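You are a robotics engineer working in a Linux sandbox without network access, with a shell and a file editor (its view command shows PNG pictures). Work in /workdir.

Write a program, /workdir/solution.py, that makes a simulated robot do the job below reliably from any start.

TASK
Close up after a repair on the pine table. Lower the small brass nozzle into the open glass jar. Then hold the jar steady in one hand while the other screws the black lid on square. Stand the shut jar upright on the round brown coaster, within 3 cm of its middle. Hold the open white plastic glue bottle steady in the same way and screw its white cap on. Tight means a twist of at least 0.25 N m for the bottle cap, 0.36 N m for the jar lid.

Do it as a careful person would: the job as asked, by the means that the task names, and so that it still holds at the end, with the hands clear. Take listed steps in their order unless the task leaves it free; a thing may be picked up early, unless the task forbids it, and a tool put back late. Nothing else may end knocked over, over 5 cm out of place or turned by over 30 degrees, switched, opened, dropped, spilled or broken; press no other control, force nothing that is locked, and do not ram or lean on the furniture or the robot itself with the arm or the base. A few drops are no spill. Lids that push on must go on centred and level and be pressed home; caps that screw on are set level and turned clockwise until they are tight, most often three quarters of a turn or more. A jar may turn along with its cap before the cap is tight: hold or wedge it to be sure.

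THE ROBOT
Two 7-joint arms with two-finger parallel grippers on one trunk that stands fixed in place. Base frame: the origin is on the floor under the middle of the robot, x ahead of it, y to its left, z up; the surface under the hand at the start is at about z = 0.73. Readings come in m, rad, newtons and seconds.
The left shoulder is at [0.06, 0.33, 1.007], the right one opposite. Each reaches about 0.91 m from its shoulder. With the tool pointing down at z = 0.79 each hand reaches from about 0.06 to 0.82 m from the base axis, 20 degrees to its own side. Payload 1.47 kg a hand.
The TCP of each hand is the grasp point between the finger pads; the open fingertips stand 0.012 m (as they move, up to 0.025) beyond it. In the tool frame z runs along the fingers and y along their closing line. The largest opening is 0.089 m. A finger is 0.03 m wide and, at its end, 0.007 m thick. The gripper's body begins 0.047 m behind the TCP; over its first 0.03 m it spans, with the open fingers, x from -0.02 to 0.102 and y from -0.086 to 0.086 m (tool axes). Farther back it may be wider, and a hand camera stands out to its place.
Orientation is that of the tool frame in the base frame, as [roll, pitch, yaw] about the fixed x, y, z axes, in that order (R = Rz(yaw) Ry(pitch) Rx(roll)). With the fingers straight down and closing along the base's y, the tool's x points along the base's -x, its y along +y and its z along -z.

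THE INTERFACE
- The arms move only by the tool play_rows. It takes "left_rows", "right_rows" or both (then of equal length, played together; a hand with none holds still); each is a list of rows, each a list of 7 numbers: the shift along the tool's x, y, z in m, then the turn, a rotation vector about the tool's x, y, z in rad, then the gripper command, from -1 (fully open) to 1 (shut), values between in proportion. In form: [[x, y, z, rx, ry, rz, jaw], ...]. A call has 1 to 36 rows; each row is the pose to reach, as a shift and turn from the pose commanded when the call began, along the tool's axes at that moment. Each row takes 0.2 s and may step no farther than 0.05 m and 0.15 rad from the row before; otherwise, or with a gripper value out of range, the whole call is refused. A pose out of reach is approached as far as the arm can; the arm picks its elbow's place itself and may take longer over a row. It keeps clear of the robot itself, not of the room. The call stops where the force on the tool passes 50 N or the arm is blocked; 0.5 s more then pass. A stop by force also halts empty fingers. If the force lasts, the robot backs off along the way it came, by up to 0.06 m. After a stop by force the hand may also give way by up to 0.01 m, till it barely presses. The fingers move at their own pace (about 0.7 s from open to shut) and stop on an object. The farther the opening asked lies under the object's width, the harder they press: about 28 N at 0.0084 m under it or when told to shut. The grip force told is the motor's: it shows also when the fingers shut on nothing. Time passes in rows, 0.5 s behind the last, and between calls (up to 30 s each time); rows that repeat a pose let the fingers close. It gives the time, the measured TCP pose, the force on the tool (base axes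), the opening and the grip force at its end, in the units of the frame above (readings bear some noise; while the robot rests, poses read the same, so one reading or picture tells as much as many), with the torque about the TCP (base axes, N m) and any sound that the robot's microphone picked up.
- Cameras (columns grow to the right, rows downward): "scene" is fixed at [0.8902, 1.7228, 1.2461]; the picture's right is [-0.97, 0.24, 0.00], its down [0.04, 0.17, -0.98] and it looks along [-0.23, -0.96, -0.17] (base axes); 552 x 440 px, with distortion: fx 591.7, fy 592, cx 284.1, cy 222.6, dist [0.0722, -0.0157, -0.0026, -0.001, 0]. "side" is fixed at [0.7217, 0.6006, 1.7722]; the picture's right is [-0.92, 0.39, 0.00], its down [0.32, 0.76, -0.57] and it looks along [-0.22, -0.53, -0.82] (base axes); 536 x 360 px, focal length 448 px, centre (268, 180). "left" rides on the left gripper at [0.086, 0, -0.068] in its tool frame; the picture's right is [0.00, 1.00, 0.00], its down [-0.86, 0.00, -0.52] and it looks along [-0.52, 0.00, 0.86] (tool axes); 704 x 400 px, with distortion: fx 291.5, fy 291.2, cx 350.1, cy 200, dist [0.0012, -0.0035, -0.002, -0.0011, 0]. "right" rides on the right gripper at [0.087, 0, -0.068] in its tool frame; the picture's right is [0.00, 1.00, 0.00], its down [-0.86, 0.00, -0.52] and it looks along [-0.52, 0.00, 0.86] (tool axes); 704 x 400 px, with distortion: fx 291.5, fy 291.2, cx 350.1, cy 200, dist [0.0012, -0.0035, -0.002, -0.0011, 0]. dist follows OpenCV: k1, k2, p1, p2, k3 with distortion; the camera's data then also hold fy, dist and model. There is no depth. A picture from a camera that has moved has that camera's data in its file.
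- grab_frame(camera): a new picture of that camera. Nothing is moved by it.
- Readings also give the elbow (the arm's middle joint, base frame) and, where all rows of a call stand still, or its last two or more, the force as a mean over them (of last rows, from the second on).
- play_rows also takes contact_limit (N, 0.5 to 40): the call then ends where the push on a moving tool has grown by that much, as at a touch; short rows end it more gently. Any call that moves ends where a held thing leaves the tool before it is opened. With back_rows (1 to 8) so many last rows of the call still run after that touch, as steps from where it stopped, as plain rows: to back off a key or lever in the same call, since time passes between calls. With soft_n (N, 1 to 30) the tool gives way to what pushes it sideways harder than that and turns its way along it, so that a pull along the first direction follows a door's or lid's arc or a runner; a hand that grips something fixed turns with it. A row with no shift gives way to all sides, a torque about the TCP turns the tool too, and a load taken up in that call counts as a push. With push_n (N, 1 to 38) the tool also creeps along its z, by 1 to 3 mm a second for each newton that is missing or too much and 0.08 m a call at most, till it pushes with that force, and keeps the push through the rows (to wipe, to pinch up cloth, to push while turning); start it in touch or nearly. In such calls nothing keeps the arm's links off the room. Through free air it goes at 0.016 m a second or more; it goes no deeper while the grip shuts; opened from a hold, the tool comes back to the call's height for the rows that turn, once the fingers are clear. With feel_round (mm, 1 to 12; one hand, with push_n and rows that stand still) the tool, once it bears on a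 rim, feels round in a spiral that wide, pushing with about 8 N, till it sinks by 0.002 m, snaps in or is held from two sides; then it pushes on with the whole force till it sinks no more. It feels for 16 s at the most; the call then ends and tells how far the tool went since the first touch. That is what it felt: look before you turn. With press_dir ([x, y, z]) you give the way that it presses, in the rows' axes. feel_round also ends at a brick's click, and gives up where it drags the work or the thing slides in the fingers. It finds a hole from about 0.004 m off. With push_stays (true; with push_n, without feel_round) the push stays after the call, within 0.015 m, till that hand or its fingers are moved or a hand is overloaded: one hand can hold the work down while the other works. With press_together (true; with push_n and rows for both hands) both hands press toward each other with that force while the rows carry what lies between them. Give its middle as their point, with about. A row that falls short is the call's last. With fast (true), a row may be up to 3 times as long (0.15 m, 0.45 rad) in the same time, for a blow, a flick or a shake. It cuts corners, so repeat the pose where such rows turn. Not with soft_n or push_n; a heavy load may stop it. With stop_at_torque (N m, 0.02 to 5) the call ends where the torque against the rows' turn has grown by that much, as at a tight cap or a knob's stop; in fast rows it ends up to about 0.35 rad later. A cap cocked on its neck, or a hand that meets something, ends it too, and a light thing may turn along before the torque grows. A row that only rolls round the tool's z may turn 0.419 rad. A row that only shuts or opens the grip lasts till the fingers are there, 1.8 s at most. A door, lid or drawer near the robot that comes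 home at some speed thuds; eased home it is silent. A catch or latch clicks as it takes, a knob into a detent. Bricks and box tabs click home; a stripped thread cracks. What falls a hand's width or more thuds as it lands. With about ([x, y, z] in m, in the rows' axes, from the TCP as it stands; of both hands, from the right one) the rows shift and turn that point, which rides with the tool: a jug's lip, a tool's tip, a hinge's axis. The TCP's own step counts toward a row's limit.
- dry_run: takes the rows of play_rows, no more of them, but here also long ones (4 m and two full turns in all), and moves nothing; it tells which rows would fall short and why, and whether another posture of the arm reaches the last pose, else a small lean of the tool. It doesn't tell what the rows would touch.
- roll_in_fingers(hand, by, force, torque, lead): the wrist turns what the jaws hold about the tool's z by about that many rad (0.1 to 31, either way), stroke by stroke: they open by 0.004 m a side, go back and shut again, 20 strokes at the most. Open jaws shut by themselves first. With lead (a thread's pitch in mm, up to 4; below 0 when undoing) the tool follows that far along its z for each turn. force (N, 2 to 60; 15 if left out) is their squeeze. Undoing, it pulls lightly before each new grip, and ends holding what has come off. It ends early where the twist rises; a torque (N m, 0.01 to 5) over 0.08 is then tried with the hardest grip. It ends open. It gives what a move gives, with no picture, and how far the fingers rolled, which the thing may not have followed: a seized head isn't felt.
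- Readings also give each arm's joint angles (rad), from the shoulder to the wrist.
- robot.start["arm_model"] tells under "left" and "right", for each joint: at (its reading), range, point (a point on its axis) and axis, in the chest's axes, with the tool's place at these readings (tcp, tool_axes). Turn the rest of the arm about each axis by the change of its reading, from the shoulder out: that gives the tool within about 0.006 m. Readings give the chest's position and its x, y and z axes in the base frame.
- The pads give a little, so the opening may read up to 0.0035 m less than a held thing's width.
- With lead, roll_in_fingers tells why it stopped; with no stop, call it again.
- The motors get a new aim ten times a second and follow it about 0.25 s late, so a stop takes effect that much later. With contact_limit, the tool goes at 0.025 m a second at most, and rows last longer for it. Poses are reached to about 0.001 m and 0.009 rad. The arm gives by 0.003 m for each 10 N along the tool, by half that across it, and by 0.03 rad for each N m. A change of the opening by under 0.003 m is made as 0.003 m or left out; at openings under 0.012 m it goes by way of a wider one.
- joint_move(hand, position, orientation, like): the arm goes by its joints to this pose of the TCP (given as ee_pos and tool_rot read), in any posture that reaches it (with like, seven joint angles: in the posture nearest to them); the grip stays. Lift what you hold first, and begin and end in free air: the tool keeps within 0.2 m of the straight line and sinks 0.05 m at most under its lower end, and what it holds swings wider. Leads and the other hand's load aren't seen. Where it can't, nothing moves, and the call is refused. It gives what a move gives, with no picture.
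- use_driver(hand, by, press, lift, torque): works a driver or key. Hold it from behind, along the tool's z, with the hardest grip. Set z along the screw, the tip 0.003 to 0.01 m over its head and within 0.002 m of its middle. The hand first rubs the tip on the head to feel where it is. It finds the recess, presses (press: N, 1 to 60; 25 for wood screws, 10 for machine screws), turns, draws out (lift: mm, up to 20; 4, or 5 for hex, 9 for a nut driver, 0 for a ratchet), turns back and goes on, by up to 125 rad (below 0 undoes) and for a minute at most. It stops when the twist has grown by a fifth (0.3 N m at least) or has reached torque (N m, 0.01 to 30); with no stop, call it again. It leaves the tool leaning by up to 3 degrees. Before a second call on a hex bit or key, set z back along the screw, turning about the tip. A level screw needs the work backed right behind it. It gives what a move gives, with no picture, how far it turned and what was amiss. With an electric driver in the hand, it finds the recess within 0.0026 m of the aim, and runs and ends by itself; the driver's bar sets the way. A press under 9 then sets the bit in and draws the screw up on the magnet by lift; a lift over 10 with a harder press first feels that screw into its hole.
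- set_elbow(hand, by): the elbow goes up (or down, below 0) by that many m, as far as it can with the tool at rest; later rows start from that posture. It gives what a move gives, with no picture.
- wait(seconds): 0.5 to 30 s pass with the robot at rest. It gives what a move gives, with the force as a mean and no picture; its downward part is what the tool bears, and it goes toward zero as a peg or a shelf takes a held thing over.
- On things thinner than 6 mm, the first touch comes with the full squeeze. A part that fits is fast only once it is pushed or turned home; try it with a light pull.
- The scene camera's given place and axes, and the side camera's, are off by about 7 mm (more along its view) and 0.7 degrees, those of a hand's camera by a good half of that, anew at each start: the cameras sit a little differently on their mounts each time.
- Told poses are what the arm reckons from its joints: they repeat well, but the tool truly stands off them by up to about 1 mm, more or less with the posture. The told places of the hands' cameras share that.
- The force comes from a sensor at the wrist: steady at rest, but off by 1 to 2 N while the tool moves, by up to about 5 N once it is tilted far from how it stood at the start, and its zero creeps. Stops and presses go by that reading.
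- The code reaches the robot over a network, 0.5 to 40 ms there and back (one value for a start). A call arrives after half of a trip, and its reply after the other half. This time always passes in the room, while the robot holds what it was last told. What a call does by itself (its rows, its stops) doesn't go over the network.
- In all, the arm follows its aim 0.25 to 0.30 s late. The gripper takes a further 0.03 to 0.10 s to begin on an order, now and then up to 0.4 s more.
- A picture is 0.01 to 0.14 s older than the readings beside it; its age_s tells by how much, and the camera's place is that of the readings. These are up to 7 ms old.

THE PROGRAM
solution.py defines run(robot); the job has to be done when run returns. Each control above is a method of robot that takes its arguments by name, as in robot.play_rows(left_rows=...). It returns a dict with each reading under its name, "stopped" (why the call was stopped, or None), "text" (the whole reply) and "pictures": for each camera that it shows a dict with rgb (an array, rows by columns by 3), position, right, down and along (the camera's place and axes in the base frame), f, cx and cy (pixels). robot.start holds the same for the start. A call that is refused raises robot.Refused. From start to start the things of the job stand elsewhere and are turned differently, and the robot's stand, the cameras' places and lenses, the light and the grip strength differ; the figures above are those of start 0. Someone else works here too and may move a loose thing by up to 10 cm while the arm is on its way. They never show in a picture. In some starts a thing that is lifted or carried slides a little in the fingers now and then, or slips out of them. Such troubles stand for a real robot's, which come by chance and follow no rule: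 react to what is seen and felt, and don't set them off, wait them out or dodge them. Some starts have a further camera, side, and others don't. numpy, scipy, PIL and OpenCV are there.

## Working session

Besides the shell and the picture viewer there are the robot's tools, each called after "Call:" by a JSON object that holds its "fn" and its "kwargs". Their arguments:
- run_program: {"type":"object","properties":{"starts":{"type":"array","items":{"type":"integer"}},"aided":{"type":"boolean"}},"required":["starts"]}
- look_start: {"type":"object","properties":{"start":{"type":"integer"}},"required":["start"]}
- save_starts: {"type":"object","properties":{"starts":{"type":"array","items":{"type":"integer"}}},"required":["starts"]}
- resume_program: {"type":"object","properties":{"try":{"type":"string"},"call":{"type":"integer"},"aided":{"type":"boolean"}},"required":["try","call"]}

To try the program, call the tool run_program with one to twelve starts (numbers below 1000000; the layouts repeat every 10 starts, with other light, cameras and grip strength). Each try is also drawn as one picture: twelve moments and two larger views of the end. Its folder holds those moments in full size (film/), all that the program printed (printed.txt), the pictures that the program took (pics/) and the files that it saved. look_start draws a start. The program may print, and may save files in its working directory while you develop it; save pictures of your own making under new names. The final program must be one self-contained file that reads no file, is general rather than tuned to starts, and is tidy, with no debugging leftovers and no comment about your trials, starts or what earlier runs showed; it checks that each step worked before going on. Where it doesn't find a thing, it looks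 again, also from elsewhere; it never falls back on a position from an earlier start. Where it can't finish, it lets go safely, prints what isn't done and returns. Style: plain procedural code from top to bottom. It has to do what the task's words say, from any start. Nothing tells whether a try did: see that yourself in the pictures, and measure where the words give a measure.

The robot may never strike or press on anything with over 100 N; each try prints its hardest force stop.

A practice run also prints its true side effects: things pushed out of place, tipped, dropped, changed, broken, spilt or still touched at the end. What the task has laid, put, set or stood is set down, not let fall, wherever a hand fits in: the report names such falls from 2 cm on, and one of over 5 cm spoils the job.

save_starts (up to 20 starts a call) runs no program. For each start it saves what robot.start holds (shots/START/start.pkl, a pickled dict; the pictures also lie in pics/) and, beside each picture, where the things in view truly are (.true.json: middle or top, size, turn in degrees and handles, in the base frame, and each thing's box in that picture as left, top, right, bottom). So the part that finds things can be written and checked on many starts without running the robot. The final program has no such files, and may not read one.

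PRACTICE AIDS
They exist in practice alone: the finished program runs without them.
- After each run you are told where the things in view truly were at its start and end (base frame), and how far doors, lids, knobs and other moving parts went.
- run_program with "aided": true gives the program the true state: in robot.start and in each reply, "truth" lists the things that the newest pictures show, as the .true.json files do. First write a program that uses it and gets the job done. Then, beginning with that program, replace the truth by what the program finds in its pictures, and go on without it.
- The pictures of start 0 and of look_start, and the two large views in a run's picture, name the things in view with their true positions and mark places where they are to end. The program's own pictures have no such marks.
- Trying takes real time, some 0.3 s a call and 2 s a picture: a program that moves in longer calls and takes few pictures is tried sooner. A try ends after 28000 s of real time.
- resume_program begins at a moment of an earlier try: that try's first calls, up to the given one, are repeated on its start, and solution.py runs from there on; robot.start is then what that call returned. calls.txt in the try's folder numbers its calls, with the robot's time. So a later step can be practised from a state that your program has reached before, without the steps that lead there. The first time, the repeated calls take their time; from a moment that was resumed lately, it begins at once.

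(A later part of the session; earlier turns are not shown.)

```bash
cd /workdir; ls; ls src dev runs; wc -l src/*.py dev/*.py; cat src/1_head.py src/2_kin.py
```

```text
dev
pics
runs
shots
solution.py
src
start0
dev:
a.png
b.png
common.py
e1.py
e2.py
k.py
kin0.py
lib0.py
overlay.py
sheet.py
sheet_left.png
sheet_right.png
sheet_scene.png
sheet_side.png
study.py
t1.py
t2.py
tools.py

runs:
002_start0
003_start0
004_start0
005_start0
006_start0

src:
1_head.py
2_kin.py
3_plan.py
4_move.py
   69 src/1_head.py
  172 src/2_kin.py
  139 src/3_plan.py
   92 src/4_move.py
   44 dev/common.py
   22 dev/e1.py
   28 dev/e2.py
   86 dev/k.py
   48 dev/kin0.py
   38 dev/lib0.py
   35 dev/overlay.py
   10 dev/sheet.py
   33 dev/study.py
   49 dev/t1.py
   24 dev/t2.py
   29 dev/tools.py
  918 total
"""Close up after a repair: nozzle into the jar, lid on, jar onto the coaster, cap on the glue bottle.

The right hand holds a vessel from the side while the left hand screws from above.
Things are found with the hand cameras, and every arm movement is first checked against a model of
the robot, the room and the things. Lengths are in m, angles in rad, places in the base frame.
"""
import math
from types import SimpleNamespace

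import cv2
import numpy as np
from scipy.optimize import least_squares
from scipy.spatial.transform import Rotation

TABLE = 0.73
UP = np.array([0.0, 0.0, 1.0])
HANDS = ("left", "right")
OTHER = {"left": "right", "right": "left"}
FULL_OPENING = 0.089

# The outline of each thing as upright cylinders: (radius, top above its foot).
SHAPES = {
    "nozzle": [(0.012, 0.013), (0.007, 0.042)],
    "jar": [(0.033, 0.080), (0.028, 0.101)],
    "lid": [(0.028, 0.015)],
    "bottle": [(0.026, 0.118), (0.019, 0.141)],
    "cap": [(0.0185, 0.016)],
    "coaster": [(0.065, 0.008)],
}

# The right arm at zero joint angles as capsules, from its shoulder: (link, one end, other end, radius).
LINK_CAPSULES = [
    (0, (0, 0, -0.25), (0, 0, -0.10), 0.052),
    (1, (0, 0, -0.10), (0, 0, 0), 0.050),
    (1, (0, -0.015, 0), (0, 0.03, 0), 0.052),
    (2, (0, 0.03, 0), (0, 0.082, 0), 0.050),
    (2, (0, 0.082, 0), (0, 0.072, 0.09), 0.046),
    (2, (0, 0.072, 0.09), (0, 0, 0.15), 0.046),
    (2, (0, 0, 0.13), (0, 0, 0.19), 0.048),
    (3, (0, 0, 0.19), (0, 0, 0.25), 0.048),
    (3, (0, 0.01, 0.25), (0.0525, 0.025, 0.293), 0.049),
    (3, (0.0525, 0.025, 0.293), (0.0525, -0.02, 0.293), 0.049),
    (4, (0.0525, -0.02, 0.293), (0.0525, -0.08, 0.293), 0.047),
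    (4, (0.0525, -0.08, 0.293), (-0.02, -0.06, 0.36), 0.044),
    (4, (-0.02, -0.06, 0.36), (-0.025, 0, 0.38), 0.044),
    (4, (-0.025, 0, 0.38), (-0.025, 0, 0.46), 0.043),
    (5, (-0.025, 0, 0.46), (-0.025, 0, 0.49), 0.042),
    (5, (-0.025, 0, 0.49), (-0.025, -0.07, 0.56), 0.030),
    (5, (-0.025, -0.072, 0.56), (-0.025, -0.068, 0.6355), 0.034),
    (6, (-0.025, -0.04, 0.6355), (-0.025, 0.022, 0.6355), 0.042),
    (6, (-0.025, 0, 0.6355), (-0.101, 0, 0.6355), 0.041),
    (6, (-0.101, 0, 0.6355), (-0.101, 0, 0.73), 0.040),
]
LINK_MARGIN = 0.008

# One half of the gripper's body, its camera and its side box as balls in the tool frame: (x, y, z, radius).
HAND_BALLS = [
    (-0.008, 0.014, -0.062, 0.016), (-0.008, 0.039, -0.062, 0.016),
    (0.017, 0.014, -0.062, 0.016), (0.017, 0.039, -0.062, 0.016),
    (0.004, 0.010, -0.088, 0.031), (0.004, 0.026, -0.088, 0.030),
    (0.001, 0.019, -0.115, 0.035), (0.0, 0.012, -0.142, 0.039),
    (-0.049, 0.009, -0.090, 0.010), (-0.049, 0.009, -0.114, 0.010), (-0.038, 0.008, -0.093, 0.012),
    (0.094, 0.005, -0.083, 0.018), (0.070, 0.0, -0.103, 0.009), (0.052, 0.0, -0.115, 0.009),
]
GRIPPER, FINGER, LOAD = 7, 8, 9


class Setback(Exception):
    """A step did not work, and may be tried again."""


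# ---------------------------------------------------------------- kinematics

def turn_z(angle):
    c, s = math.cos(angle), math.sin(angle)
    return np.array([[c, -s, 0], [s, c, 0], [0, 0, 1]])


def tool_frame(heading, lean=0.0):
    """Fingers down, with the camera on the side away from the heading, then leant toward the heading."""
    return turn_z(heading) @ Rotation.from_rotvec([0, -lean, 0]).as_matrix() @ np.diag([-1.0, 1.0, -1.0])


def side_frame(heading, dip):
    """Fingers along the heading and a little downward, with the camera on top."""
    return tool_frame(heading + math.pi, dip - math.pi / 2)


def on_table(xy, height=0.0):
    return np.array([xy[0], xy[1], TABLE + height])


def fingertip(opening):
    """How far the fingertips stand beyond the TCP; they swing forward as they close."""
    return math.sqrt(0.055 ** 2 - (opening / 2 - 0.009) ** 2) - 0.030


def link_frames(arm, joints):
    """For each set of joint angles, how each link is turned and shifted from where it is at zero angles."""
    joints = np.atleast_2d(joints)
    turns, shifts = [np.tile(np.eye(3), (len(joints), 1, 1))], [np.zeros((len(joints), 3))]
    for axis, point, angle in zip(arm.axes, arm.points, joints.T):
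        step = Rotation.from_rotvec(angle[:, None] * axis).as_matrix()
        shifts.append(shifts[-1] + (turns[-1] @ (point - step @ point)[..., None])[..., 0])
        turns.append(turns[-1] @ step)
    return np.stack(turns, 1), np.stack(shifts, 1)


def carried(turns, shifts, points):
    return (turns @ points[..., None])[..., 0] + shifts


def make_arm(start, hand):
    model, chest = start["arm_model"][hand], np.array(start["chest position"])
    axes = np.array(model["axis"]) / np.linalg.norm(model["axis"], axis=1, keepdims=True)
    told = SimpleNamespace(axes=axes, points=model["point"] + chest)
    (turns,), (shifts,) = link_frames(told, -np.array(model["at"]))
    arm = SimpleNamespace(axes=carried(turns[:7], 0, axes), points=carried(turns[:7], shifts[:7], told.points),
                          tcp=turns[7] @ (model["tcp"] + chest) + shifts[7], limits=np.array(model["range"]).T,
                          tool=Rotation.from_matrix(turns[7] @ np.array(model["tool_axes"]).T).as_matrix())
    mirror = np.array([1, 1 if hand == "right" else -1, 1])
    balls = np.array([[*(centre * mirror + arm.points[0]), radius + LINK_MARGIN, link]
                      for link, a, b, radius in LINK_CAPSULES
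                      for centre in np.linspace(a, b, int(math.dist(a, b) / 0.04) + 2)])
    arm.centres, arm.radii, arm.links = balls[:, :3], balls[:, 3], balls[:, 4].astype(int)
    return arm


def forward(arm, joints):
    """The TCP's places, the tool's frames and the Jacobians."""
    turns, shifts = link_frames(arm, joints)
    tcp = turns[:, 7] @ arm.tcp + shifts[:, 7]
    axes = carried(turns[:, :7], 0, arm.axes)
    levers = tcp[:, None] - carried(turns[:, :7], shifts[:, :7], arm.points)
    return tcp, turns[:, 7] @ arm.tool, np.concatenate([np.cross(axes, levers), axes], 2).transpose(0, 2, 1)


def inverse(arm, places, frames, seeds, steps=30):
    """Joint angles for each pose, reached from its seed by least joint motion, and which of them are good."""
    joints = np.atleast_2d(seeds).astype(float)
    for _ in range(steps):
        tcp, tool, jacobian = forward(arm, joints)
        twist = Rotation.from_matrix(frames @ tool.transpose(0, 2, 1)).as_rotvec()
        error = np.concatenate([places - tcp, twist], 1)
        if np.abs(error).max() < 2e-5:
            break
        across = jacobian.transpose(0, 2, 1)
        change = (across @ np.linalg.solve(jacobian @ across + 1e-4 * np.eye(6), error[..., None]))[..., 0]
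        change *= 0.4 / np.maximum(0.4, np.abs(change).max(1, keepdims=True))
        joints = np.clip(joints + change, *arm.limits)
    return joints, np.abs(error).max(1) < 5e-4


def follow(arm, joints, places, frames):
    """The joint angles along straight moves to the given poses, as play_rows would make them."""
    tcp, tool, _ = forward(arm, joints)
    twist = Rotation.from_matrix(frames @ tool.transpose(0, 2, 1)).as_rotvec()
    count = math.ceil(max(np.linalg.norm(places - tcp, axis=1).max() / 0.03, np.linalg.norm(twist, axis=1).max() / 0.2, 1))
    track, good = [np.atleast_2d(joints)], np.ones(len(tcp), bool)
    for part in np.arange(1, count + 1) / count:
        frame = Rotation.from_rotvec(part * twist).as_matrix() @ tool
        step, reached = inverse(arm, tcp + part * (places - tcp), frame, track[-1], 6)
        good &= reached & (np.abs(step - track[-1]).max(1) < 0.4)
        track.append(step)
    return np.stack(track[1:], 1), good


def strain(arm, joints):
    """A cost that grows near joint limits and near singular postures."""
    spare = np.minimum(joints - arm.limits[0], arm.limits[1] - joints).min(1)
    weakest = np.linalg.svd(forward(arm, joints)[2], compute_uv=False)[:, -1]
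    return 6 * np.maximum(0, 0.4 - spare) + 30 * np.maximum(0, 0.09 - weakest) + 100 * (spare < 0.08)


# ---------------------------------------------------------------- clearance

def hand_balls(opening, load):
    """The gripper at this opening, and what it carries, in the tool frame: (x, y, z, radius, part)."""
    pad, tip = opening / 2, fingertip(opening)
    joint = np.array([0, pad + 0.012, tip - 0.044, 0.008])
    knuckle = np.array([0, 0.049 + 0.37 * opening, -0.041 - 0.27 * opening, 0.008])
    finger = [(x, pad + 0.004, tip - 0.004, 0.004) for x in (-0.012, 0, 0.012)]
    finger += [(x, pad + 0.006, tip - back, 0.007) for x in (-0.009, 0.009) for back in (0.016, 0.030)]
    finger += [joint + (x, 0, 0, 0) for x in (-0.007, 0.007)]
    finger += [joint + part * (knuckle - joint) for part in (0.35, 0.7, 1)] + [(knuckle + (0, 0.05, -0.08, 0.008)) / 2]
    half = np.array([[*ball, GRIPPER] for ball in HAND_BALLS] + [[*ball, FINGER] for ball in finger])
    return np.concatenate([half, half * (1, -1, 1, 1, 1), load])


def robot_balls(cell, hand, joints, opening=None, load=None):
    """Centres, radii and part numbers of the balls that stand for one arm."""
    arm = cell.arms[hand]
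    tool = hand_balls(cell.now[hand + "_opening"] if opening is None else opening,
                      cell.loads[hand] if load is None else load)
    turns, shifts = link_frames(arm, joints)
    links = np.concatenate([arm.links, np.full(len(tool), 7)])
    rest = np.concatenate([arm.centres, tool[:, :3] @ arm.tool.T + arm.tcp])
    return (carried(turns[:, links], shifts[:, links], rest), np.concatenate([arm.radii, tool[:, 3]]),
            np.concatenate([arm.links, tool[:, 4].astype(int)]))


def outside(offsets):
    """The signed distance to a box, from the distances beyond each of its pairs of faces."""
    return np.linalg.norm(np.maximum(offsets, 0), axis=-1) + np.minimum(offsets.max(-1), 0)


def ball_gaps(centres, radii, others, other_radii):
    squares = ((centres ** 2).sum(-1)[..., None] + (others ** 2).sum(-1)[..., None, :]
               - 2 * centres @ np.swapaxes(others, -1, -2))
    return (np.sqrt(np.maximum(squares, 0)) - other_radii).min(-1) - radii


def clearance(cell, hand, joints, opening=None, load=None, target=None, partner=None):
    """The smallest gap between the arm and anything else, for each posture.

    With a target, that thing is left out, and the fingers and the load may come down to the table.
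    The partner is the other arm's balls; where it is left out, that arm is taken as it stands.
    """
    centres, radii, parts = robot_balls(cell, hand, joints, opening, load)
    if partner is None:
        partner = robot_balls(cell, OTHER[hand], joints_of(cell, OTHER[hand]))
    gaps = np.where(parts > 1, centres[..., 2] - TABLE, 1.0)
    if target:
        gaps = gaps + 0.05 * (parts >= FINGER)
    for middle, axes, half in cell.room.boxes:
        gaps = np.minimum(gaps, np.where(parts > 1, outside(np.abs((centres - middle) @ axes) - half), 1.0))
    for name, thing in cell.things.items():
        if name != target:
            across = np.linalg.norm(centres[..., :2] - thing.foot[:2], axis=-1)
            for radius, top in thing.shape:
                gaps = np.minimum(gaps, outside(np.stack([across - radius, centres[..., 2] - thing.foot[2] - top], -1)))
    gaps = (gaps - radii).min(1)
    for outer, inner in ((parts >= GRIPPER, parts <= 4), ((parts == 5) | (parts == 6), parts <= 2)):
        own = ball_gaps(centres[:, outer], radii[outer], centres[:, inner], radii[inner])
        gaps = np.minimum(gaps, own.min(1) + LINK_MARGIN)
    mine, theirs = (parts < LOAD if target else parts >= 0), (partner[2] < LOAD if target else partner[2] >= 0)
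    return np.minimum(gaps, ball_gaps(centres[:, mine], radii[mine], partner[0][0, theirs], partner[1][theirs]).min(1))


def joints_of(cell, hand):
    return np.array(cell.now[hand + "_joint angles"])
```

```bash
cd /workdir; cat src/3_plan.py src/4_move.py
```

```text
# ---------------------------------------------------------------- planning

LEVERS = np.array([0.7, 0.7, 0.5, 0.55, 0.27, 0.27, 0.11])
WORK_GAP = 0.003
TRAVEL_GAP = 0.02
TRAVEL_HEIGHT = 0.15
NO_LOAD = np.zeros((0, 5))
NO_PARTNER = (np.array([[[0.0, 0.0, -5.0]]]), np.zeros(1), np.zeros(1, int))


def postures(cell, hand, poses, approach=(), tries=600, **scene):
    """Clear postures for the given poses (place, frame, cost), the best first.

    The approach lists straight steps back from the pose, each as (along the tool's heading, upward).
    Each result holds the joint angles along the way back, and the places that the steps lead to.
    """
    arm, now = cell.arms[hand], joints_of(cell, hand)
    places, frames, costs = (np.array(column) for column in zip(*poses))
    index = np.arange(max(tries, 4 * len(poses))) % len(poses)
    seeds = np.where(cell.random.random((len(index), 1)) < 0.4, now + cell.random.normal(0, 0.6, (len(index), 7)),
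                     0.8 * cell.random.uniform(*arm.limits, (len(index), 7)))
    joints, good = inverse(arm, places[index], frames[index], np.clip(seeds, *arm.limits))
    good[good] = strain(arm, joints[good]) < 50
    joints, index = joints[good], index[good]
    gaps = clearance(cell, hand, joints, **scene) if len(joints) else np.zeros(0)
    good = gaps > WORK_GAP
    track, index, gaps = joints[good, None], index[good], gaps[good]
    stops = places[index, None]
    for back, rise in approach:
        if not len(track):
            break
        ahead = frames[index, :, 2] * (1, 1, 0)
        goal = stops[:, -1] - back * ahead + rise * UP
        steps, good = follow(arm, track[:, -1], goal, frames[index])
        gaps = np.minimum(gaps, clearance(cell, hand, steps.reshape(-1, 7), **scene).reshape(len(steps), -1).min(1))
        good &= (gaps > WORK_GAP) & (strain(arm, steps[:, -1]) < 50)
        track, stops = np.concatenate([track, steps], 1)[good], np.concatenate([stops, goal[:, None]], 1)[good]
        index, gaps = index[good], gaps[good]
    if not len(track):
        return []
    total = (costs[index] + (strain(arm, track[:, 0]) + strain(arm, track[:, -1])) / 2
             + 150 * np.maximum(0, 0.018 - gaps) + 0.5 * np.linalg.norm((track[:, -1] - now) * LEVERS ** 0.5, axis=1))
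    return [SimpleNamespace(index=index[k], frame=frames[index[k]], stops=stops[k], track=track[k], cost=total[k])
            for k in np.argsort(total)]


def between(a, b, step=0.02):
    """Postures from a to b, so close that no part of the arm moves farther than the step between two."""
    return np.linspace(a, b, math.ceil(np.abs(b - a) @ LEVERS / step) + 2)


def free_route(cell, hand, goal, rounds):
    """Postures to pass on a way through free air, well above the things; None where none is found."""
    arm, start = cell.arms[hand], joints_of(cell, hand)
    partner = robot_balls(cell, OTHER[hand], joints_of(cell, OTHER[hand]))

    def measure(joints):
        centres, radii, parts = robot_balls(cell, hand, joints)
        height = (centres[..., 2] - radii)[:, parts > 2].min(1) - TABLE
        return np.stack([clearance(cell, hand, joints, partner=partner) - TRAVEL_GAP, (height - TRAVEL_HEIGHT) / 4], 1)

    ends = np.array([start, goal])
    slack = np.minimum(measure(ends), 0) - 0.002

    def clear(a, b):
        path = between(a, b)
        away = np.abs(path[:, None] - ends) @ LEVERS
        needed = np.minimum((slack + 0.01 * np.maximum(0, away - 0.3)[..., None]).min(1), 0)
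        return all((measure(path[part]) >= needed[part]).all() for part in (slice(None, None, 6), slice(None)))

    def branch(tree, k):
        return [tree[k][0]] + (branch(tree, tree[k][1]) if k else [])

    route, trees = [start, goal] if clear(start, goal) else None, ([(start, 0)], [(goal, 0)])
    for count in range(0 if route else rounds):
        mine, theirs = trees[count % 2], trees[1 - count % 2]
        aim = np.clip(start + cell.random.random() * (goal - start) + cell.random.normal(0, 0.3 + count / rounds, 7),
                      arm.limits[0] + 0.1, arm.limits[1] - 0.1)
        near = int(np.argmin([np.abs(node - aim) @ LEVERS for node, _ in mine]))
        aim = mine[near][0] + (aim - mine[near][0]) * min(1, 0.7 / (np.abs(aim - mine[near][0]) @ LEVERS))
        if clear(mine[near][0], aim):
            mine.append((aim, near))
            far = int(np.argmin([np.abs(node - aim) @ LEVERS for node, _ in theirs]))
            if clear(aim, theirs[far][0]):
                route = branch(mine, len(mine) - 1)[::-1] + branch(theirs, far)
                route = route[::-1] if count % 2 else route
                break
    if route is None:
        return None
    short = [0]
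    while short[-1] < len(route) - 1:
        short.append(next((k for k in range(len(route) - 1, short[-1] + 1, -1) if clear(route[short[-1]], route[k])),
                          short[-1] + 1))
    return [stop for a, b in zip(short, short[1:]) for stop in split_swing(arm, route[a], route[b])]


def split_swing(arm, a, b):
    """Cuts a joint move into pieces whose tool paths joint_move accepts."""
    tcp = forward(arm, np.linspace(a, b, 15))[0]
    swing = np.linalg.norm(tcp - np.linspace(tcp[0], tcp[-1], 15), axis=1).max()
    if swing < 0.12 and tcp[:, 2].min() > min(tcp[0, 2], tcp[-1, 2]) - 0.03:
        return [b]
    return split_swing(arm, a, (a + b) / 2) + split_swing(arm, (a + b) / 2, b)


def level_route(cell, hand, start, goal, foot, rounds, **scene):
    """Postures that carry a thing upright and low from one posture to another; None where none is found.

    The foot is the middle of the thing's underside in the tool frame.
    """
    arm = cell.arms[hand]
    tcp, tool, _ = forward(arm, np.array([start, goal]))
    first, last = tcp + tool @ foot
    upward = tool[0].T @ UP
    for count in range(rounds):
        corner = (first + last) / 2 + min(count, 4) * cell.random.normal(0, 0.03, 3) * (1, 1, 0)
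        legs = np.array([math.dist(first, corner), math.dist(corner, last)]) + 1e-6
        pieces = math.ceil(max(legs.sum() / 0.09, np.abs(goal - start).max() / 0.35, 1))
        part = np.linspace(0, 1, pieces + 1)
        feet = np.stack([np.interp(part, [0, legs[0] / legs.sum(), 1], axis) for axis in zip(first, corner, last)], 1)
        seeds = start + part[:, None] * (goal - start)
        seeds += np.sin(math.pi * part)[:, None] * cell.random.normal(0, 0.08 * min(count, 5), 7)
        frames = forward(arm, seeds)[1]
        tipped = np.cross(frames @ upward, UP)
        tipped *= (np.arccos(np.clip(frames @ upward @ UP, -1, 1)) / (np.linalg.norm(tipped, axis=1) + 1e-9))[:, None]
        frames = Rotation.from_rotvec(tipped).as_matrix() @ frames
        stops, good = inverse(arm, feet - frames @ foot, frames, np.clip(seeds, *arm.limits), 12)
        if not good.all() or np.abs(np.diff(stops, axis=0)).max() > 0.7 or strain(arm, stops[1:]).max() > 50:
            continue
        path = np.concatenate([between(a, b) for a, b in zip(stops, stops[1:])])
        tcp, tool, _ = forward(arm, path)
        gaps = clearance(cell, hand, path, **scene)
        level = (tool @ upward @ UP).min() > math.cos(0.1)
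        sag = min(first[2], last[2]) - (tcp + tool @ foot)[:, 2].min()
        if level and sag < 0.008 and gaps.min() > min(0.008, gaps[0] - 0.001, gaps[-1] - 0.001):
            return list(stops[1:])
    return None


# ---------------------------------------------------------------- moving

def note(cell, reply):
    cell.now.update(reply)
    return reply


def pose_of(cell, hand):
    return np.array(cell.now[hand + "_ee_pos"]), Rotation.from_euler("xyz", cell.now[hand + "_tool_rot"]).as_matrix()


def play(cell, hand, steps, **options):
    """Plays rows (shift and turn in the tool's axes) with the grip as it is."""
    jaw = float(np.clip(1 - 2 * cell.grips[hand] / FULL_OPENING, -1, 1))
    rows = [[*map(float, step), jaw] for step in steps]
    return note(cell, cell.robot.play_rows(**{hand + "_rows": rows}, **options))


def set_grip(cell, hand, opening):
    """Asks for an opening, waits for the fingers and returns the opening that they have."""
    cell.grips[hand] = opening
    for _ in range(4):
        before = cell.now[hand + "_opening"]
        reply = play(cell, hand, [np.zeros(6)])
        after = reply[hand + "_opening"]
        if abs(after - opening) < 0.0032 or (after > opening and reply[hand + "_gripper_force"] > 12) or abs(after - before) < 3e-4:
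            break
    return after


def slide(cell, hand, place, frame=None, step=0.025, **options):
    """Moves the tool straight to a pose; returns why it was stopped, or None."""
    here, tool = pose_of(cell, hand)
    twist = np.zeros(3) if frame is None else Rotation.from_matrix(tool.T @ frame).as_rotvec()
    change = np.concatenate([tool.T @ (place - here), twist])
    count = min(36, math.ceil(max(np.linalg.norm(change[:3]) / step, np.linalg.norm(twist) / 0.12, 1)))
    return play(cell, hand, np.arange(1, count + 1)[:, None] / count * change, **options)["stopped"]


def slide_to(cell, hand, place, frame=None, **options):
    """A straight move that has to arrive."""
    stopped = slide(cell, hand, place, frame, **options)
    short = math.dist(pose_of(cell, hand)[0], place)
    if stopped or short > 0.004:
        raise Setback(f"the {hand} hand stayed {short:.3f} m short of its aim ({stopped or 'no stop was told'})")


def settle(cell, hand, place, frame):
    """Takes out what is left of the pose's error."""
    for _ in range(3):
        here, tool = pose_of(cell, hand)
        if math.dist(here, place) < 0.0004 and Rotation.from_matrix(tool.T @ frame).magnitude() < 0.005:
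            return
        slide_to(cell, hand, place, frame)


def pass_through(cell, hand, route):
    for joints in route:
        (tcp,), (tool,), _ = forward(cell.arms[hand], joints)
        try:
            reply = note(cell, cell.robot.joint_move(hand=hand, position=tcp.tolist(), like=joints.tolist(),
                                                     orientation=Rotation.from_matrix(tool).as_euler("xyz").tolist()))
        except cell.robot.Refused as refusal:
            raise Setback(f"a move of the {hand} arm was refused ({refusal})")
        if reply["stopped"]:
            raise Setback(f"the {hand} arm was stopped on its way ({reply['stopped']})")
        if np.abs(joints_of(cell, hand) - joints).max() > 0.25:
            raise Setback(f"the {hand} arm came into another posture than planned")


def travel(cell, hand, options):
    """Goes through free air to the outer end of the best option that has a route, and returns that option."""
    for rounds, count in ((0, 1), (40, 4), (250, 3)):
        for option in options[:count]:
            route = free_route(cell, hand, option.track[-1], rounds)
            if route:
                pass_through(cell, hand, route)
                return option
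    raise Setback(f"no clear way was found for the {hand} arm")


def park(cell, hand):
    """Takes the hand out of the other's way, up on its own side."""
    side = 1 if hand == "left" else -1
    if cell.parked[hand] is not None and np.abs(cell.parked[hand] - joints_of(cell, hand)).max() < 0.02:
        return
    poses = [(on_table((x, side * y), 0.31), tool_frame(heading), 8 * (0.45 - y) + 5 * (x - 0.3))
             for x in (0.3, 0.38) for y in (0.45, 0.38, 0.31, 0.24) for heading in np.radians([-90, -45, 0, 45, 90, 180])]
    travel(cell, hand, postures(cell, hand, poses, tries=300))
    cell.parked[hand] = joints_of(cell, hand)
```

```bash
cd /workdir; cat dev/tools.py dev/t2.py dev/common.py dev/study.py dev/sheet.py
```

```text
import pickle, time
def dbg(cell,tag,*hands):
    r=cell.now
    for h in hands: print(f"[{r['time']:.0f}s] {tag} {h[0]} p={r[h+'_ee_pos']} F={r[h+'_contact_force']} T={r[h+'_ft_torque']} o={r[h+'_opening']} g={r[h+'_gripper_force']} stop={r['stopped']}")
def snap(cell,cam,tag):
    r=cell.robot.grab_frame(camera=cam)
    cell.shots.append(dict(tag=tag,cam=cam,pic=r['pictures'][cam],truth=r.get('truth'),state={k:v for k,v in cell.now.items() if k not in('pictures','truth','arm_model','text')}))
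    pickle.dump(cell.shots,open('shots.pkl','wb'))
    return r
NAMES={'spray nozzle':'nozzle','jar of fittings':'jar','coaster':'coaster','wood glue bottle':'bottle','bottle cap':'cap','jar lid':'lid'}
def tr(r): return {NAMES[t['name']]:t for t in r['truth'] if t['name'] in NAMES}
def true_room(lx,ly):
    I=np.eye(3); wall=ly-0.43-0.017; back=lx+0.33
    return SimpleNamespace(boxes=[(np.array([0.5,wall-0.5,1]),I,np.array([2,.5,2])),(np.array([back+.5-0.1,0,1]),I,np.array([.5,2,2])),
      (np.array([lx,ly,TABLE]),I,np.array([.13,.185,.019])),
      (np.array([lx+.125+.032,ly,TABLE+.135]),Rotation.from_rotvec([0,0.23,0]).as_matrix(),np.array([.008,.185,.135])),
      (np.array([lx+.35,ly+.45,TABLE]),I,np.array([.2,.25,.45])),
      (np.array([-0.04,0,0.64]),I,np.array([.2,.45,.1])),(np.array([-0.11,0,1.2]),I,np.array([.035,.035,.6]))])
def top_poses(foot,rise):
    return [(foot+rise*UP,tool_frame(a),0.0) for a in np.radians(np.arange(0,360,15))]

def aided_cell(robot,lap):
    cell=SimpleNamespace(robot=robot,now=dict(robot.start),arms={h:make_arm(robot.start,h) for h in HANDS},loads={h:NO_LOAD for h in HANDS},
       grips={h:FULL_OPENING for h in HANDS},parked={h:None for h in HANDS},random=np.random.default_rng(0),room=true_room(*lap),shots=[])
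    cell.things={n:SimpleNamespace(foot=on_table(t['centre']),shape=SHAPES[n]) for n,t in tr(robot.start).items()}
    return cell
def where(cell,cam,tag,*names):
    t=tr(snap(cell,cam,tag)); print('  ',tag,*[f"{n} {t[n]['centre']} yaw {t[n]['yaw']} tilt {t[n]['tilt']} z {t[n]['foot_top_z']}" for n in names if n in t]); return t
def hold(cell,H,w):
    cell.grips[H]=w; play(cell,H,[np.zeros(6)]*5); return cell.now[H+'_opening']
def run(robot):
    cell=aided_cell(robot,(.705,-.037)); T=cell.things; H='right'
    park(cell,'left')
    o=travel(cell,H,postures(cell,H,top_poses(T['nozzle'].foot,0.045),[(0,.06),(0,.08)],opening=0.04,target='nozzle'))
    set_grip(cell,H,0.03)
    for tip in (0.034,0.031,0.024,0.018,0.028):
        p=on_table(T['nozzle'].foot,tip+0.025); slide(cell,H,p,o.frame); settle(cell,H,p,o.frame)
        got=hold(cell,H,0.0); dbg(cell,f'tip {tip}',H)
        slide(cell,H,p+0.004*UP,o.frame); dbg(cell,'lifted',H); where(cell,H,'lift','nozzle'); slide(cell,H,p,o.frame)
        if tip!=0.028: hold(cell,H,0.03)
    slide(cell,H,o.stops[2],o.frame); where(cell,H,'up','nozzle'); del T['nozzle']
    o=travel(cell,H,postures(cell,H,top_poses(T['jar'].foot,0.08),[(0,.075),(0,.04)],target='jar',opening=0.01))
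    slide_to(cell,H,o.stops[1],o.frame); settle(cell,H,o.stops[1],o.frame)
    for depth in (0.004,0.010,0.016,0.022,0.028,0.034,0.04):
        s=slide(cell,H,on_table(T['jar'].foot,0.098-depth+0.025),o.frame,step=0.002,contact_limit=8); dbg(cell,f'depth {depth}',H)
        if s: break
    where(cell,H,'in','nozzle','jar')
    w=cell.now[H+'_opening']
    for d in (0.004,0.008,0.012):
        print('ask',w+d,'got',hold(cell,H,w+d)); dbg(cell,'open',H); where(cell,H,'rel','nozzle','jar')
    hold(cell,H,w)
    slide(cell,H,o.stops[1],o.frame); where(cell,H,'out','nozzle','jar')
import pickle, json, glob, numpy as np, cv2
NAMES={'spray nozzle':'nozzle','jar of fittings':'jar','coaster':'coaster','wood glue bottle':'bottle','bottle cap':'cap','jar lid':'lid','laptop':'laptop'}
def load(i):
    return pickle.load(open(f'/workdir/shots/{i}/start.pkl','rb'))
def truth(i):
    T={}
    for f in glob.glob(f'/workdir/shots/{i}/pics/*.true.json'):
        for t in json.load(open(f))['things']:
            if 'key' in t['name'] or 'bar' in t['name']: continue
            T[NAMES.get(t['name'],t['name'])]=t
    return T
from scipy.spatial.transform import Rotation as Rot
def project(pic,P):
    P=np.asarray(P,float); d=P-np.asarray(pic['position'])
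    z=d@np.asarray(pic['along']); x=d@np.asarray(pic['right'])/z; y=d@np.asarray(pic['down'])/z
    k=pic.get('dist',np.zeros(5)); r2=x*x+y*y; g=1+k[0]*r2+k[1]*r2*r2
    xd=x*g+2*k[2]*x*y+k[3]*(r2+2*x*x); yd=y*g+k[2]*(r2+2*y*y)+2*k[3]*x*y
    return np.stack([pic['f']*xd+pic['cx'],pic.get('fy',pic['f'])*yd+pic['cy']],-1),z
def fk(m,q,chest=np.array([0,0,1.007])):
    R=np.eye(3);t=chest.copy();P=[];A=[]
    for i in range(7):
        a=np.array(m['axis'][i]);a=a/np.linalg.norm(a);p=np.array(m['point'][i])
        P.append(R@p+t);A.append(R@a)
        Ri=Rot.from_rotvec(a*(q[i]-m['at'][i])).as_matrix()
        t=t+R@(p-Ri@p);R=R@Ri
    return np.array(P),np.array(A),R@np.array(m['tcp'])+t,R@np.array(m['tool_axes']).T
def ortho(pic,z=0.73,x0=0.1,x1=1.1,y0=-0.6,y1=0.5,res=0.002):
    X,Y=np.meshgrid(np.arange(x1,x0,-res),np.arange(y1,y0,-res),indexing='ij')
    uv,d=project(pic,np.stack([X,Y,np.full_like(X,z)],-1))
    uv[d<0.02]=-10
    return cv2.remap(pic['rgb'],uv[...,0].astype('f4'),uv[...,1].astype('f4'),cv2.INTER_LINEAR)
def profile(pic,c,hw,h,res,grid=0.01,u=None,z0=0.72):
    c=np.array([c[0],c[1],0.]); d=c-pic['position']; d[2]=0; d/=np.linalg.norm(d)
    if u is None: u=np.array([d[1],-d[0],0])
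    Z,U=np.meshgrid(np.arange(z0+h,z0,-res),np.arange(-hw,hw,res),indexing='ij')
    uv,_=project(pic,c+Z[...,None]*[0,0,1]+U[...,None]*u)
    im=cv2.remap(pic['rgb'],uv[...,0].astype('f4'),uv[...,1].astype('f4'),cv2.INTER_CUBIC)[:,:,::-1]
    im=((im/255.)**0.7*255).astype('u1').copy()
    for z in np.arange(0.73,z0+h,grid): y=round((z0+h-z)/res); cv2.line(im,(0,y),(25,y),(0,255,0),1); cv2.line(im,(im.shape[1]-25,y),(im.shape[1],y),(0,255,0),1); cv2.putText(im,f'{(z-.73)*1000:.0f}',(0,y),0,.35,(0,0,255))
    for x in np.arange(-hw,hw,grid): X=round((x+hw)/res); cv2.line(im,(X,0),(X,12),(0,255,0),1); cv2.putText(im,f'{x*1000:.0f}',(X,22),0,.3,(0,0,255))
    return im
def backproject(pic,uv,z):
    d=np.array(pic['along'])+(uv[0]-pic['cx'])/pic['f']*np.array(pic['right'])+(uv[1]-pic['cy'])/pic['f']*np.array(pic['down'])
    return pic['position']+d*(z-pic['position'][2])/d[2]
import sys,time; sys.path.insert(0,'/workdir/dev')
from common import load,truth
exec(open('/workdir/src/1_head.py').read()); exec(open('/workdir/src/2_kin.py').read())
np.set_printoptions(precision=2,suppress=True,linewidth=200)
LAP={0:(.705,-.037),1:(.655,-.037),2:(.655,-.037),3:(.605,-.087),4:(.655,-.037),5:(.605,-.037),6:(.655,-.037),7:(.705,-.037),8:(.655,-.037),9:(.705,-.087)}
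def room_for(i):
    lx,ly=LAP[i%10]; I=np.eye(3); wall=ly-0.43-0.017; back=lx+0.33
    boxes=[(np.array([0.5,wall-0.5,1]),I,np.array([2,.5,2])),(np.array([back+.5-0.1,0,1]),I,np.array([.5,2,2])),
      (np.array([lx,ly,TABLE]),I,np.array([.13,.185,.019])),
      (np.array([lx+.125+.032,ly,TABLE+.135]),Rotation.from_rotvec([0,0.23,0]).as_matrix(),np.array([.008,.185,.135])),
      (np.array([lx+.35,ly+.45,TABLE]),I,np.array([.2,.25,.45])),
      (np.array([-0.04,0,0.64]),I,np.array([.2,.45,.1])),(np.array([-0.11,0,1.2]),I,np.array([.035,.035,.6]))]
    return SimpleNamespace(boxes=boxes)
def cell_for(i):
    s=load(i); T={**truth(i%10),**truth(i%10+10)}
    return SimpleNamespace(now=s,arms={h:make_arm(s,h) for h in HANDS},loads={h:np.zeros((0,5)) for h in HANDS},room=room_for(i),
      things={n:SimpleNamespace(foot=on_table(T[n]['centre']),shape=SHAPES[n]) for n in SHAPES})
if __name__=='__main__':
  rng=np.random.default_rng(0)
  far=(np.array([[[5.,5,5]]]),np.array([.01]),np.array([0]))
  for i in range(10):
    c=cell_for(i); arm=c.arms['right']; allt=dict(c.things)
    for name,h,op,keep in (('jar',0.059,0.089,['bottle','cap']),('coaster',0.067,0.078,['bottle','cap']),('bottle',0.075,0.075,[])):
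        c.things={k:allt[k] for k in keep}; out=[]
        for hd in range(-30,151,15):
            R=side_frame(math.radians(hd),math.radians(5)); p=on_table(allt[name].foot,h)-0.008*R[:,2]
            Q,ok=inverse(arm,p,R,rng.uniform(*arm.limits,(80,7))*0.8,50); Q=Q[ok]
            if not len(Q): continue
            g=clearance(c,'right',Q,op,target=name,partner=far); st=strain(arm,Q)
            m=(g>0.003)&(st<10)
            if m.any():
                k=np.argmin(st+1e3*~m+50*np.maximum(0,.008-g)); out.append(f'{hd}:{m.sum()}/{st[k]:.1f}/{Q[k,4]:.1f},{Q[k,5]:.1f}')
        print(i,name,allt[name].foot[:2],' '.join(out))
import sys,pickle,cv2,numpy as np
run,idx=sys.argv[1],sys.argv[2]; cols=int(sys.argv[3]) if len(sys.argv)>3 else 3; sc=float(sys.argv[4]) if len(sys.argv)>4 else 0.75
sh=pickle.load(open(f'/workdir/runs/{run}/shots.pkl','rb'))
idx=range(len(sh)) if idx=='all' else [int(v) for v in idx.split(',')]
t=[]
for i in idx:
    im=sh[i]['pic']['rgb'][:,:,::-1]; c=np.zeros((400,704,3),'u1'); h,w=im.shape[:2]; c[:min(h,400),:min(w,704)]=im[:400,:704]
    c=cv2.resize(c,None,fx=sc,fy=sc,interpolation=cv2.INTER_AREA); cv2.putText(c,f"{i} {sh[i]['cam'][0]} {sh[i]['tag']}",(4,16),0,.55,(0,255,255),1); t.append(c)
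while len(t)%cols: t.append(t[0]*0)
cv2.imwrite('/workdir/dev/a.png',np.vstack([np.hstack(t[k:k+cols]) for k in range(0,len(t),cols)]))
```

View /workdir/start0/pics/000_side.png

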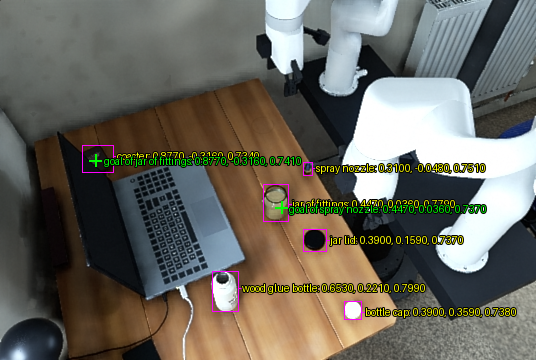

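View /workdir/start0/pics/000_scene.png

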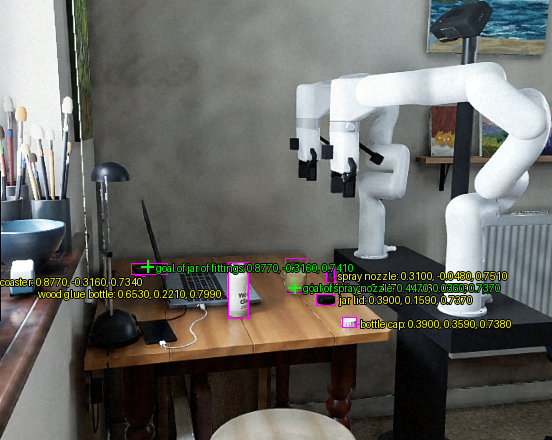

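```bash
cd /workdir; python dev/sheet.py 004_start0 all 3 0.6; cut -c1-220 runs/004_start0/printed.txt | tail -40
```

```text
[2s] park l p=[0.2993, 0.4499, 1.04] F=[0.1, 0.0, 0.1] T=[0.0, 0.01, 0.0] o=0.0888 g=0.0 stop=None
cpu 0.2574647729999999
cpu 0.11222698100000006
cpu 0.09055123200000015
cpu 0.10376427899999996
cpu 0.14542135899999997
cpu 0.14770978699999993
cpu 0.1978284400000001
[20s] views r p=[0.4137, 0.0357, 0.8717] F=[-0.9, -0.4, 0.4] T=[0.05, -0.1, 0.05] o=0.0888 g=0.0 stop=None
[30s] down r p=[0.3097, -0.048, 0.7747] F=[0.2, -0.5, 0.4] T=[0.05, 0.03, 0.02] o=0.0404 g=0.0 stop=None
0.016
[31s] grip r p=[0.3102, -0.0474, 0.7757] F=[0.3, -0.2, 0.6] T=[0.04, 0.01, 0.02] o=0.016 g=27.8 stop=None
[33s] up r p=[0.3096, -0.0477, 0.9152] F=[0.4, 0.0, -0.1] T=[0.01, 0.05, 0.01] o=0.016 g=27.9 stop=None
[40s] over r p=[0.4468, 0.0357, 0.8848] F=[0.2, 0.1, -0.2] T=[-0.01, 0.01, 0.0] o=0.016 g=28.5 stop=None
stopped in row 13 (right hand): the force on the tool changed by as much as was asked; the commanded pose now lies on the row's line, as far along as the tool got
[43s] in r p=[0.4474, 0.0363, 0.8454] F=[0.0, -0.4, 0.9] T=[0.04, -0.05, -0.02] o=0.016 g=28.0 stop=stopped in row 13 (right hand): the force on the tool changed by as much as was asked; the commanded pose now lies on th
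{'nozzle': {'name': 'spray nozzle', 'centre': [0.448, 0.036, 0.821], 'size': [0.021, 0.024, 0.042], 'yaw': -103.0, 'tilt': 0, 'foot_top_z': [0.8, 0.842]}, 'jar': {'name': 'jar of fittings', 'centre': [0.447, 0.036, 0.779
0.0192
[44s] open r p=[0.4474, 0.0365, 0.8456] F=[0.3, 0.1, 0.4] T=[0.12, -0.05, 0.02] o=0.0192 g=0.2 stop=None
bow: [0.1661, -0.2241, 1.2638]
right joints allow a turn about the tool's z of: [5.236, -1.571]
chest position: [-0.0001, 0.0001, 1.007]
chest axes: [[1.0, 0.0, 0.0], [0.0, 1.0, 0.0], [0.0, 0.0, 1.0]]
{'nozzle': {'name': 'spray nozzle', 'centre': [0.448, 0.036, 0.821], 'size': [0.021, 0.024, 0.042], 'yaw': -102.0, 'tilt': 0, 'foot_top_z': [0.8, 0.842]}, 'jar': {'name': 'jar of fittings', 'centre': [0.447, 0.036, 0.779
[45s] out r p=[0.446, 0.0354, 0.8849] F=[0.4, 0.1, -0.1] T=[-0.01, 0.05, 0.01] o=0.0196 g=0.0 stop=None
{'nozzle': {'name': 'spray nozzle', 'centre': [0.437, 0.022, 0.755], 'size': [0.021, 0.024, 0.042], 'yaw': -102.0, 'tilt': 0, 'foot_top_z': [0.734, 0.776]}, 'jar': {'name': 'jar of fittings', 'centre': [0.447, 0.035, 0.7
```

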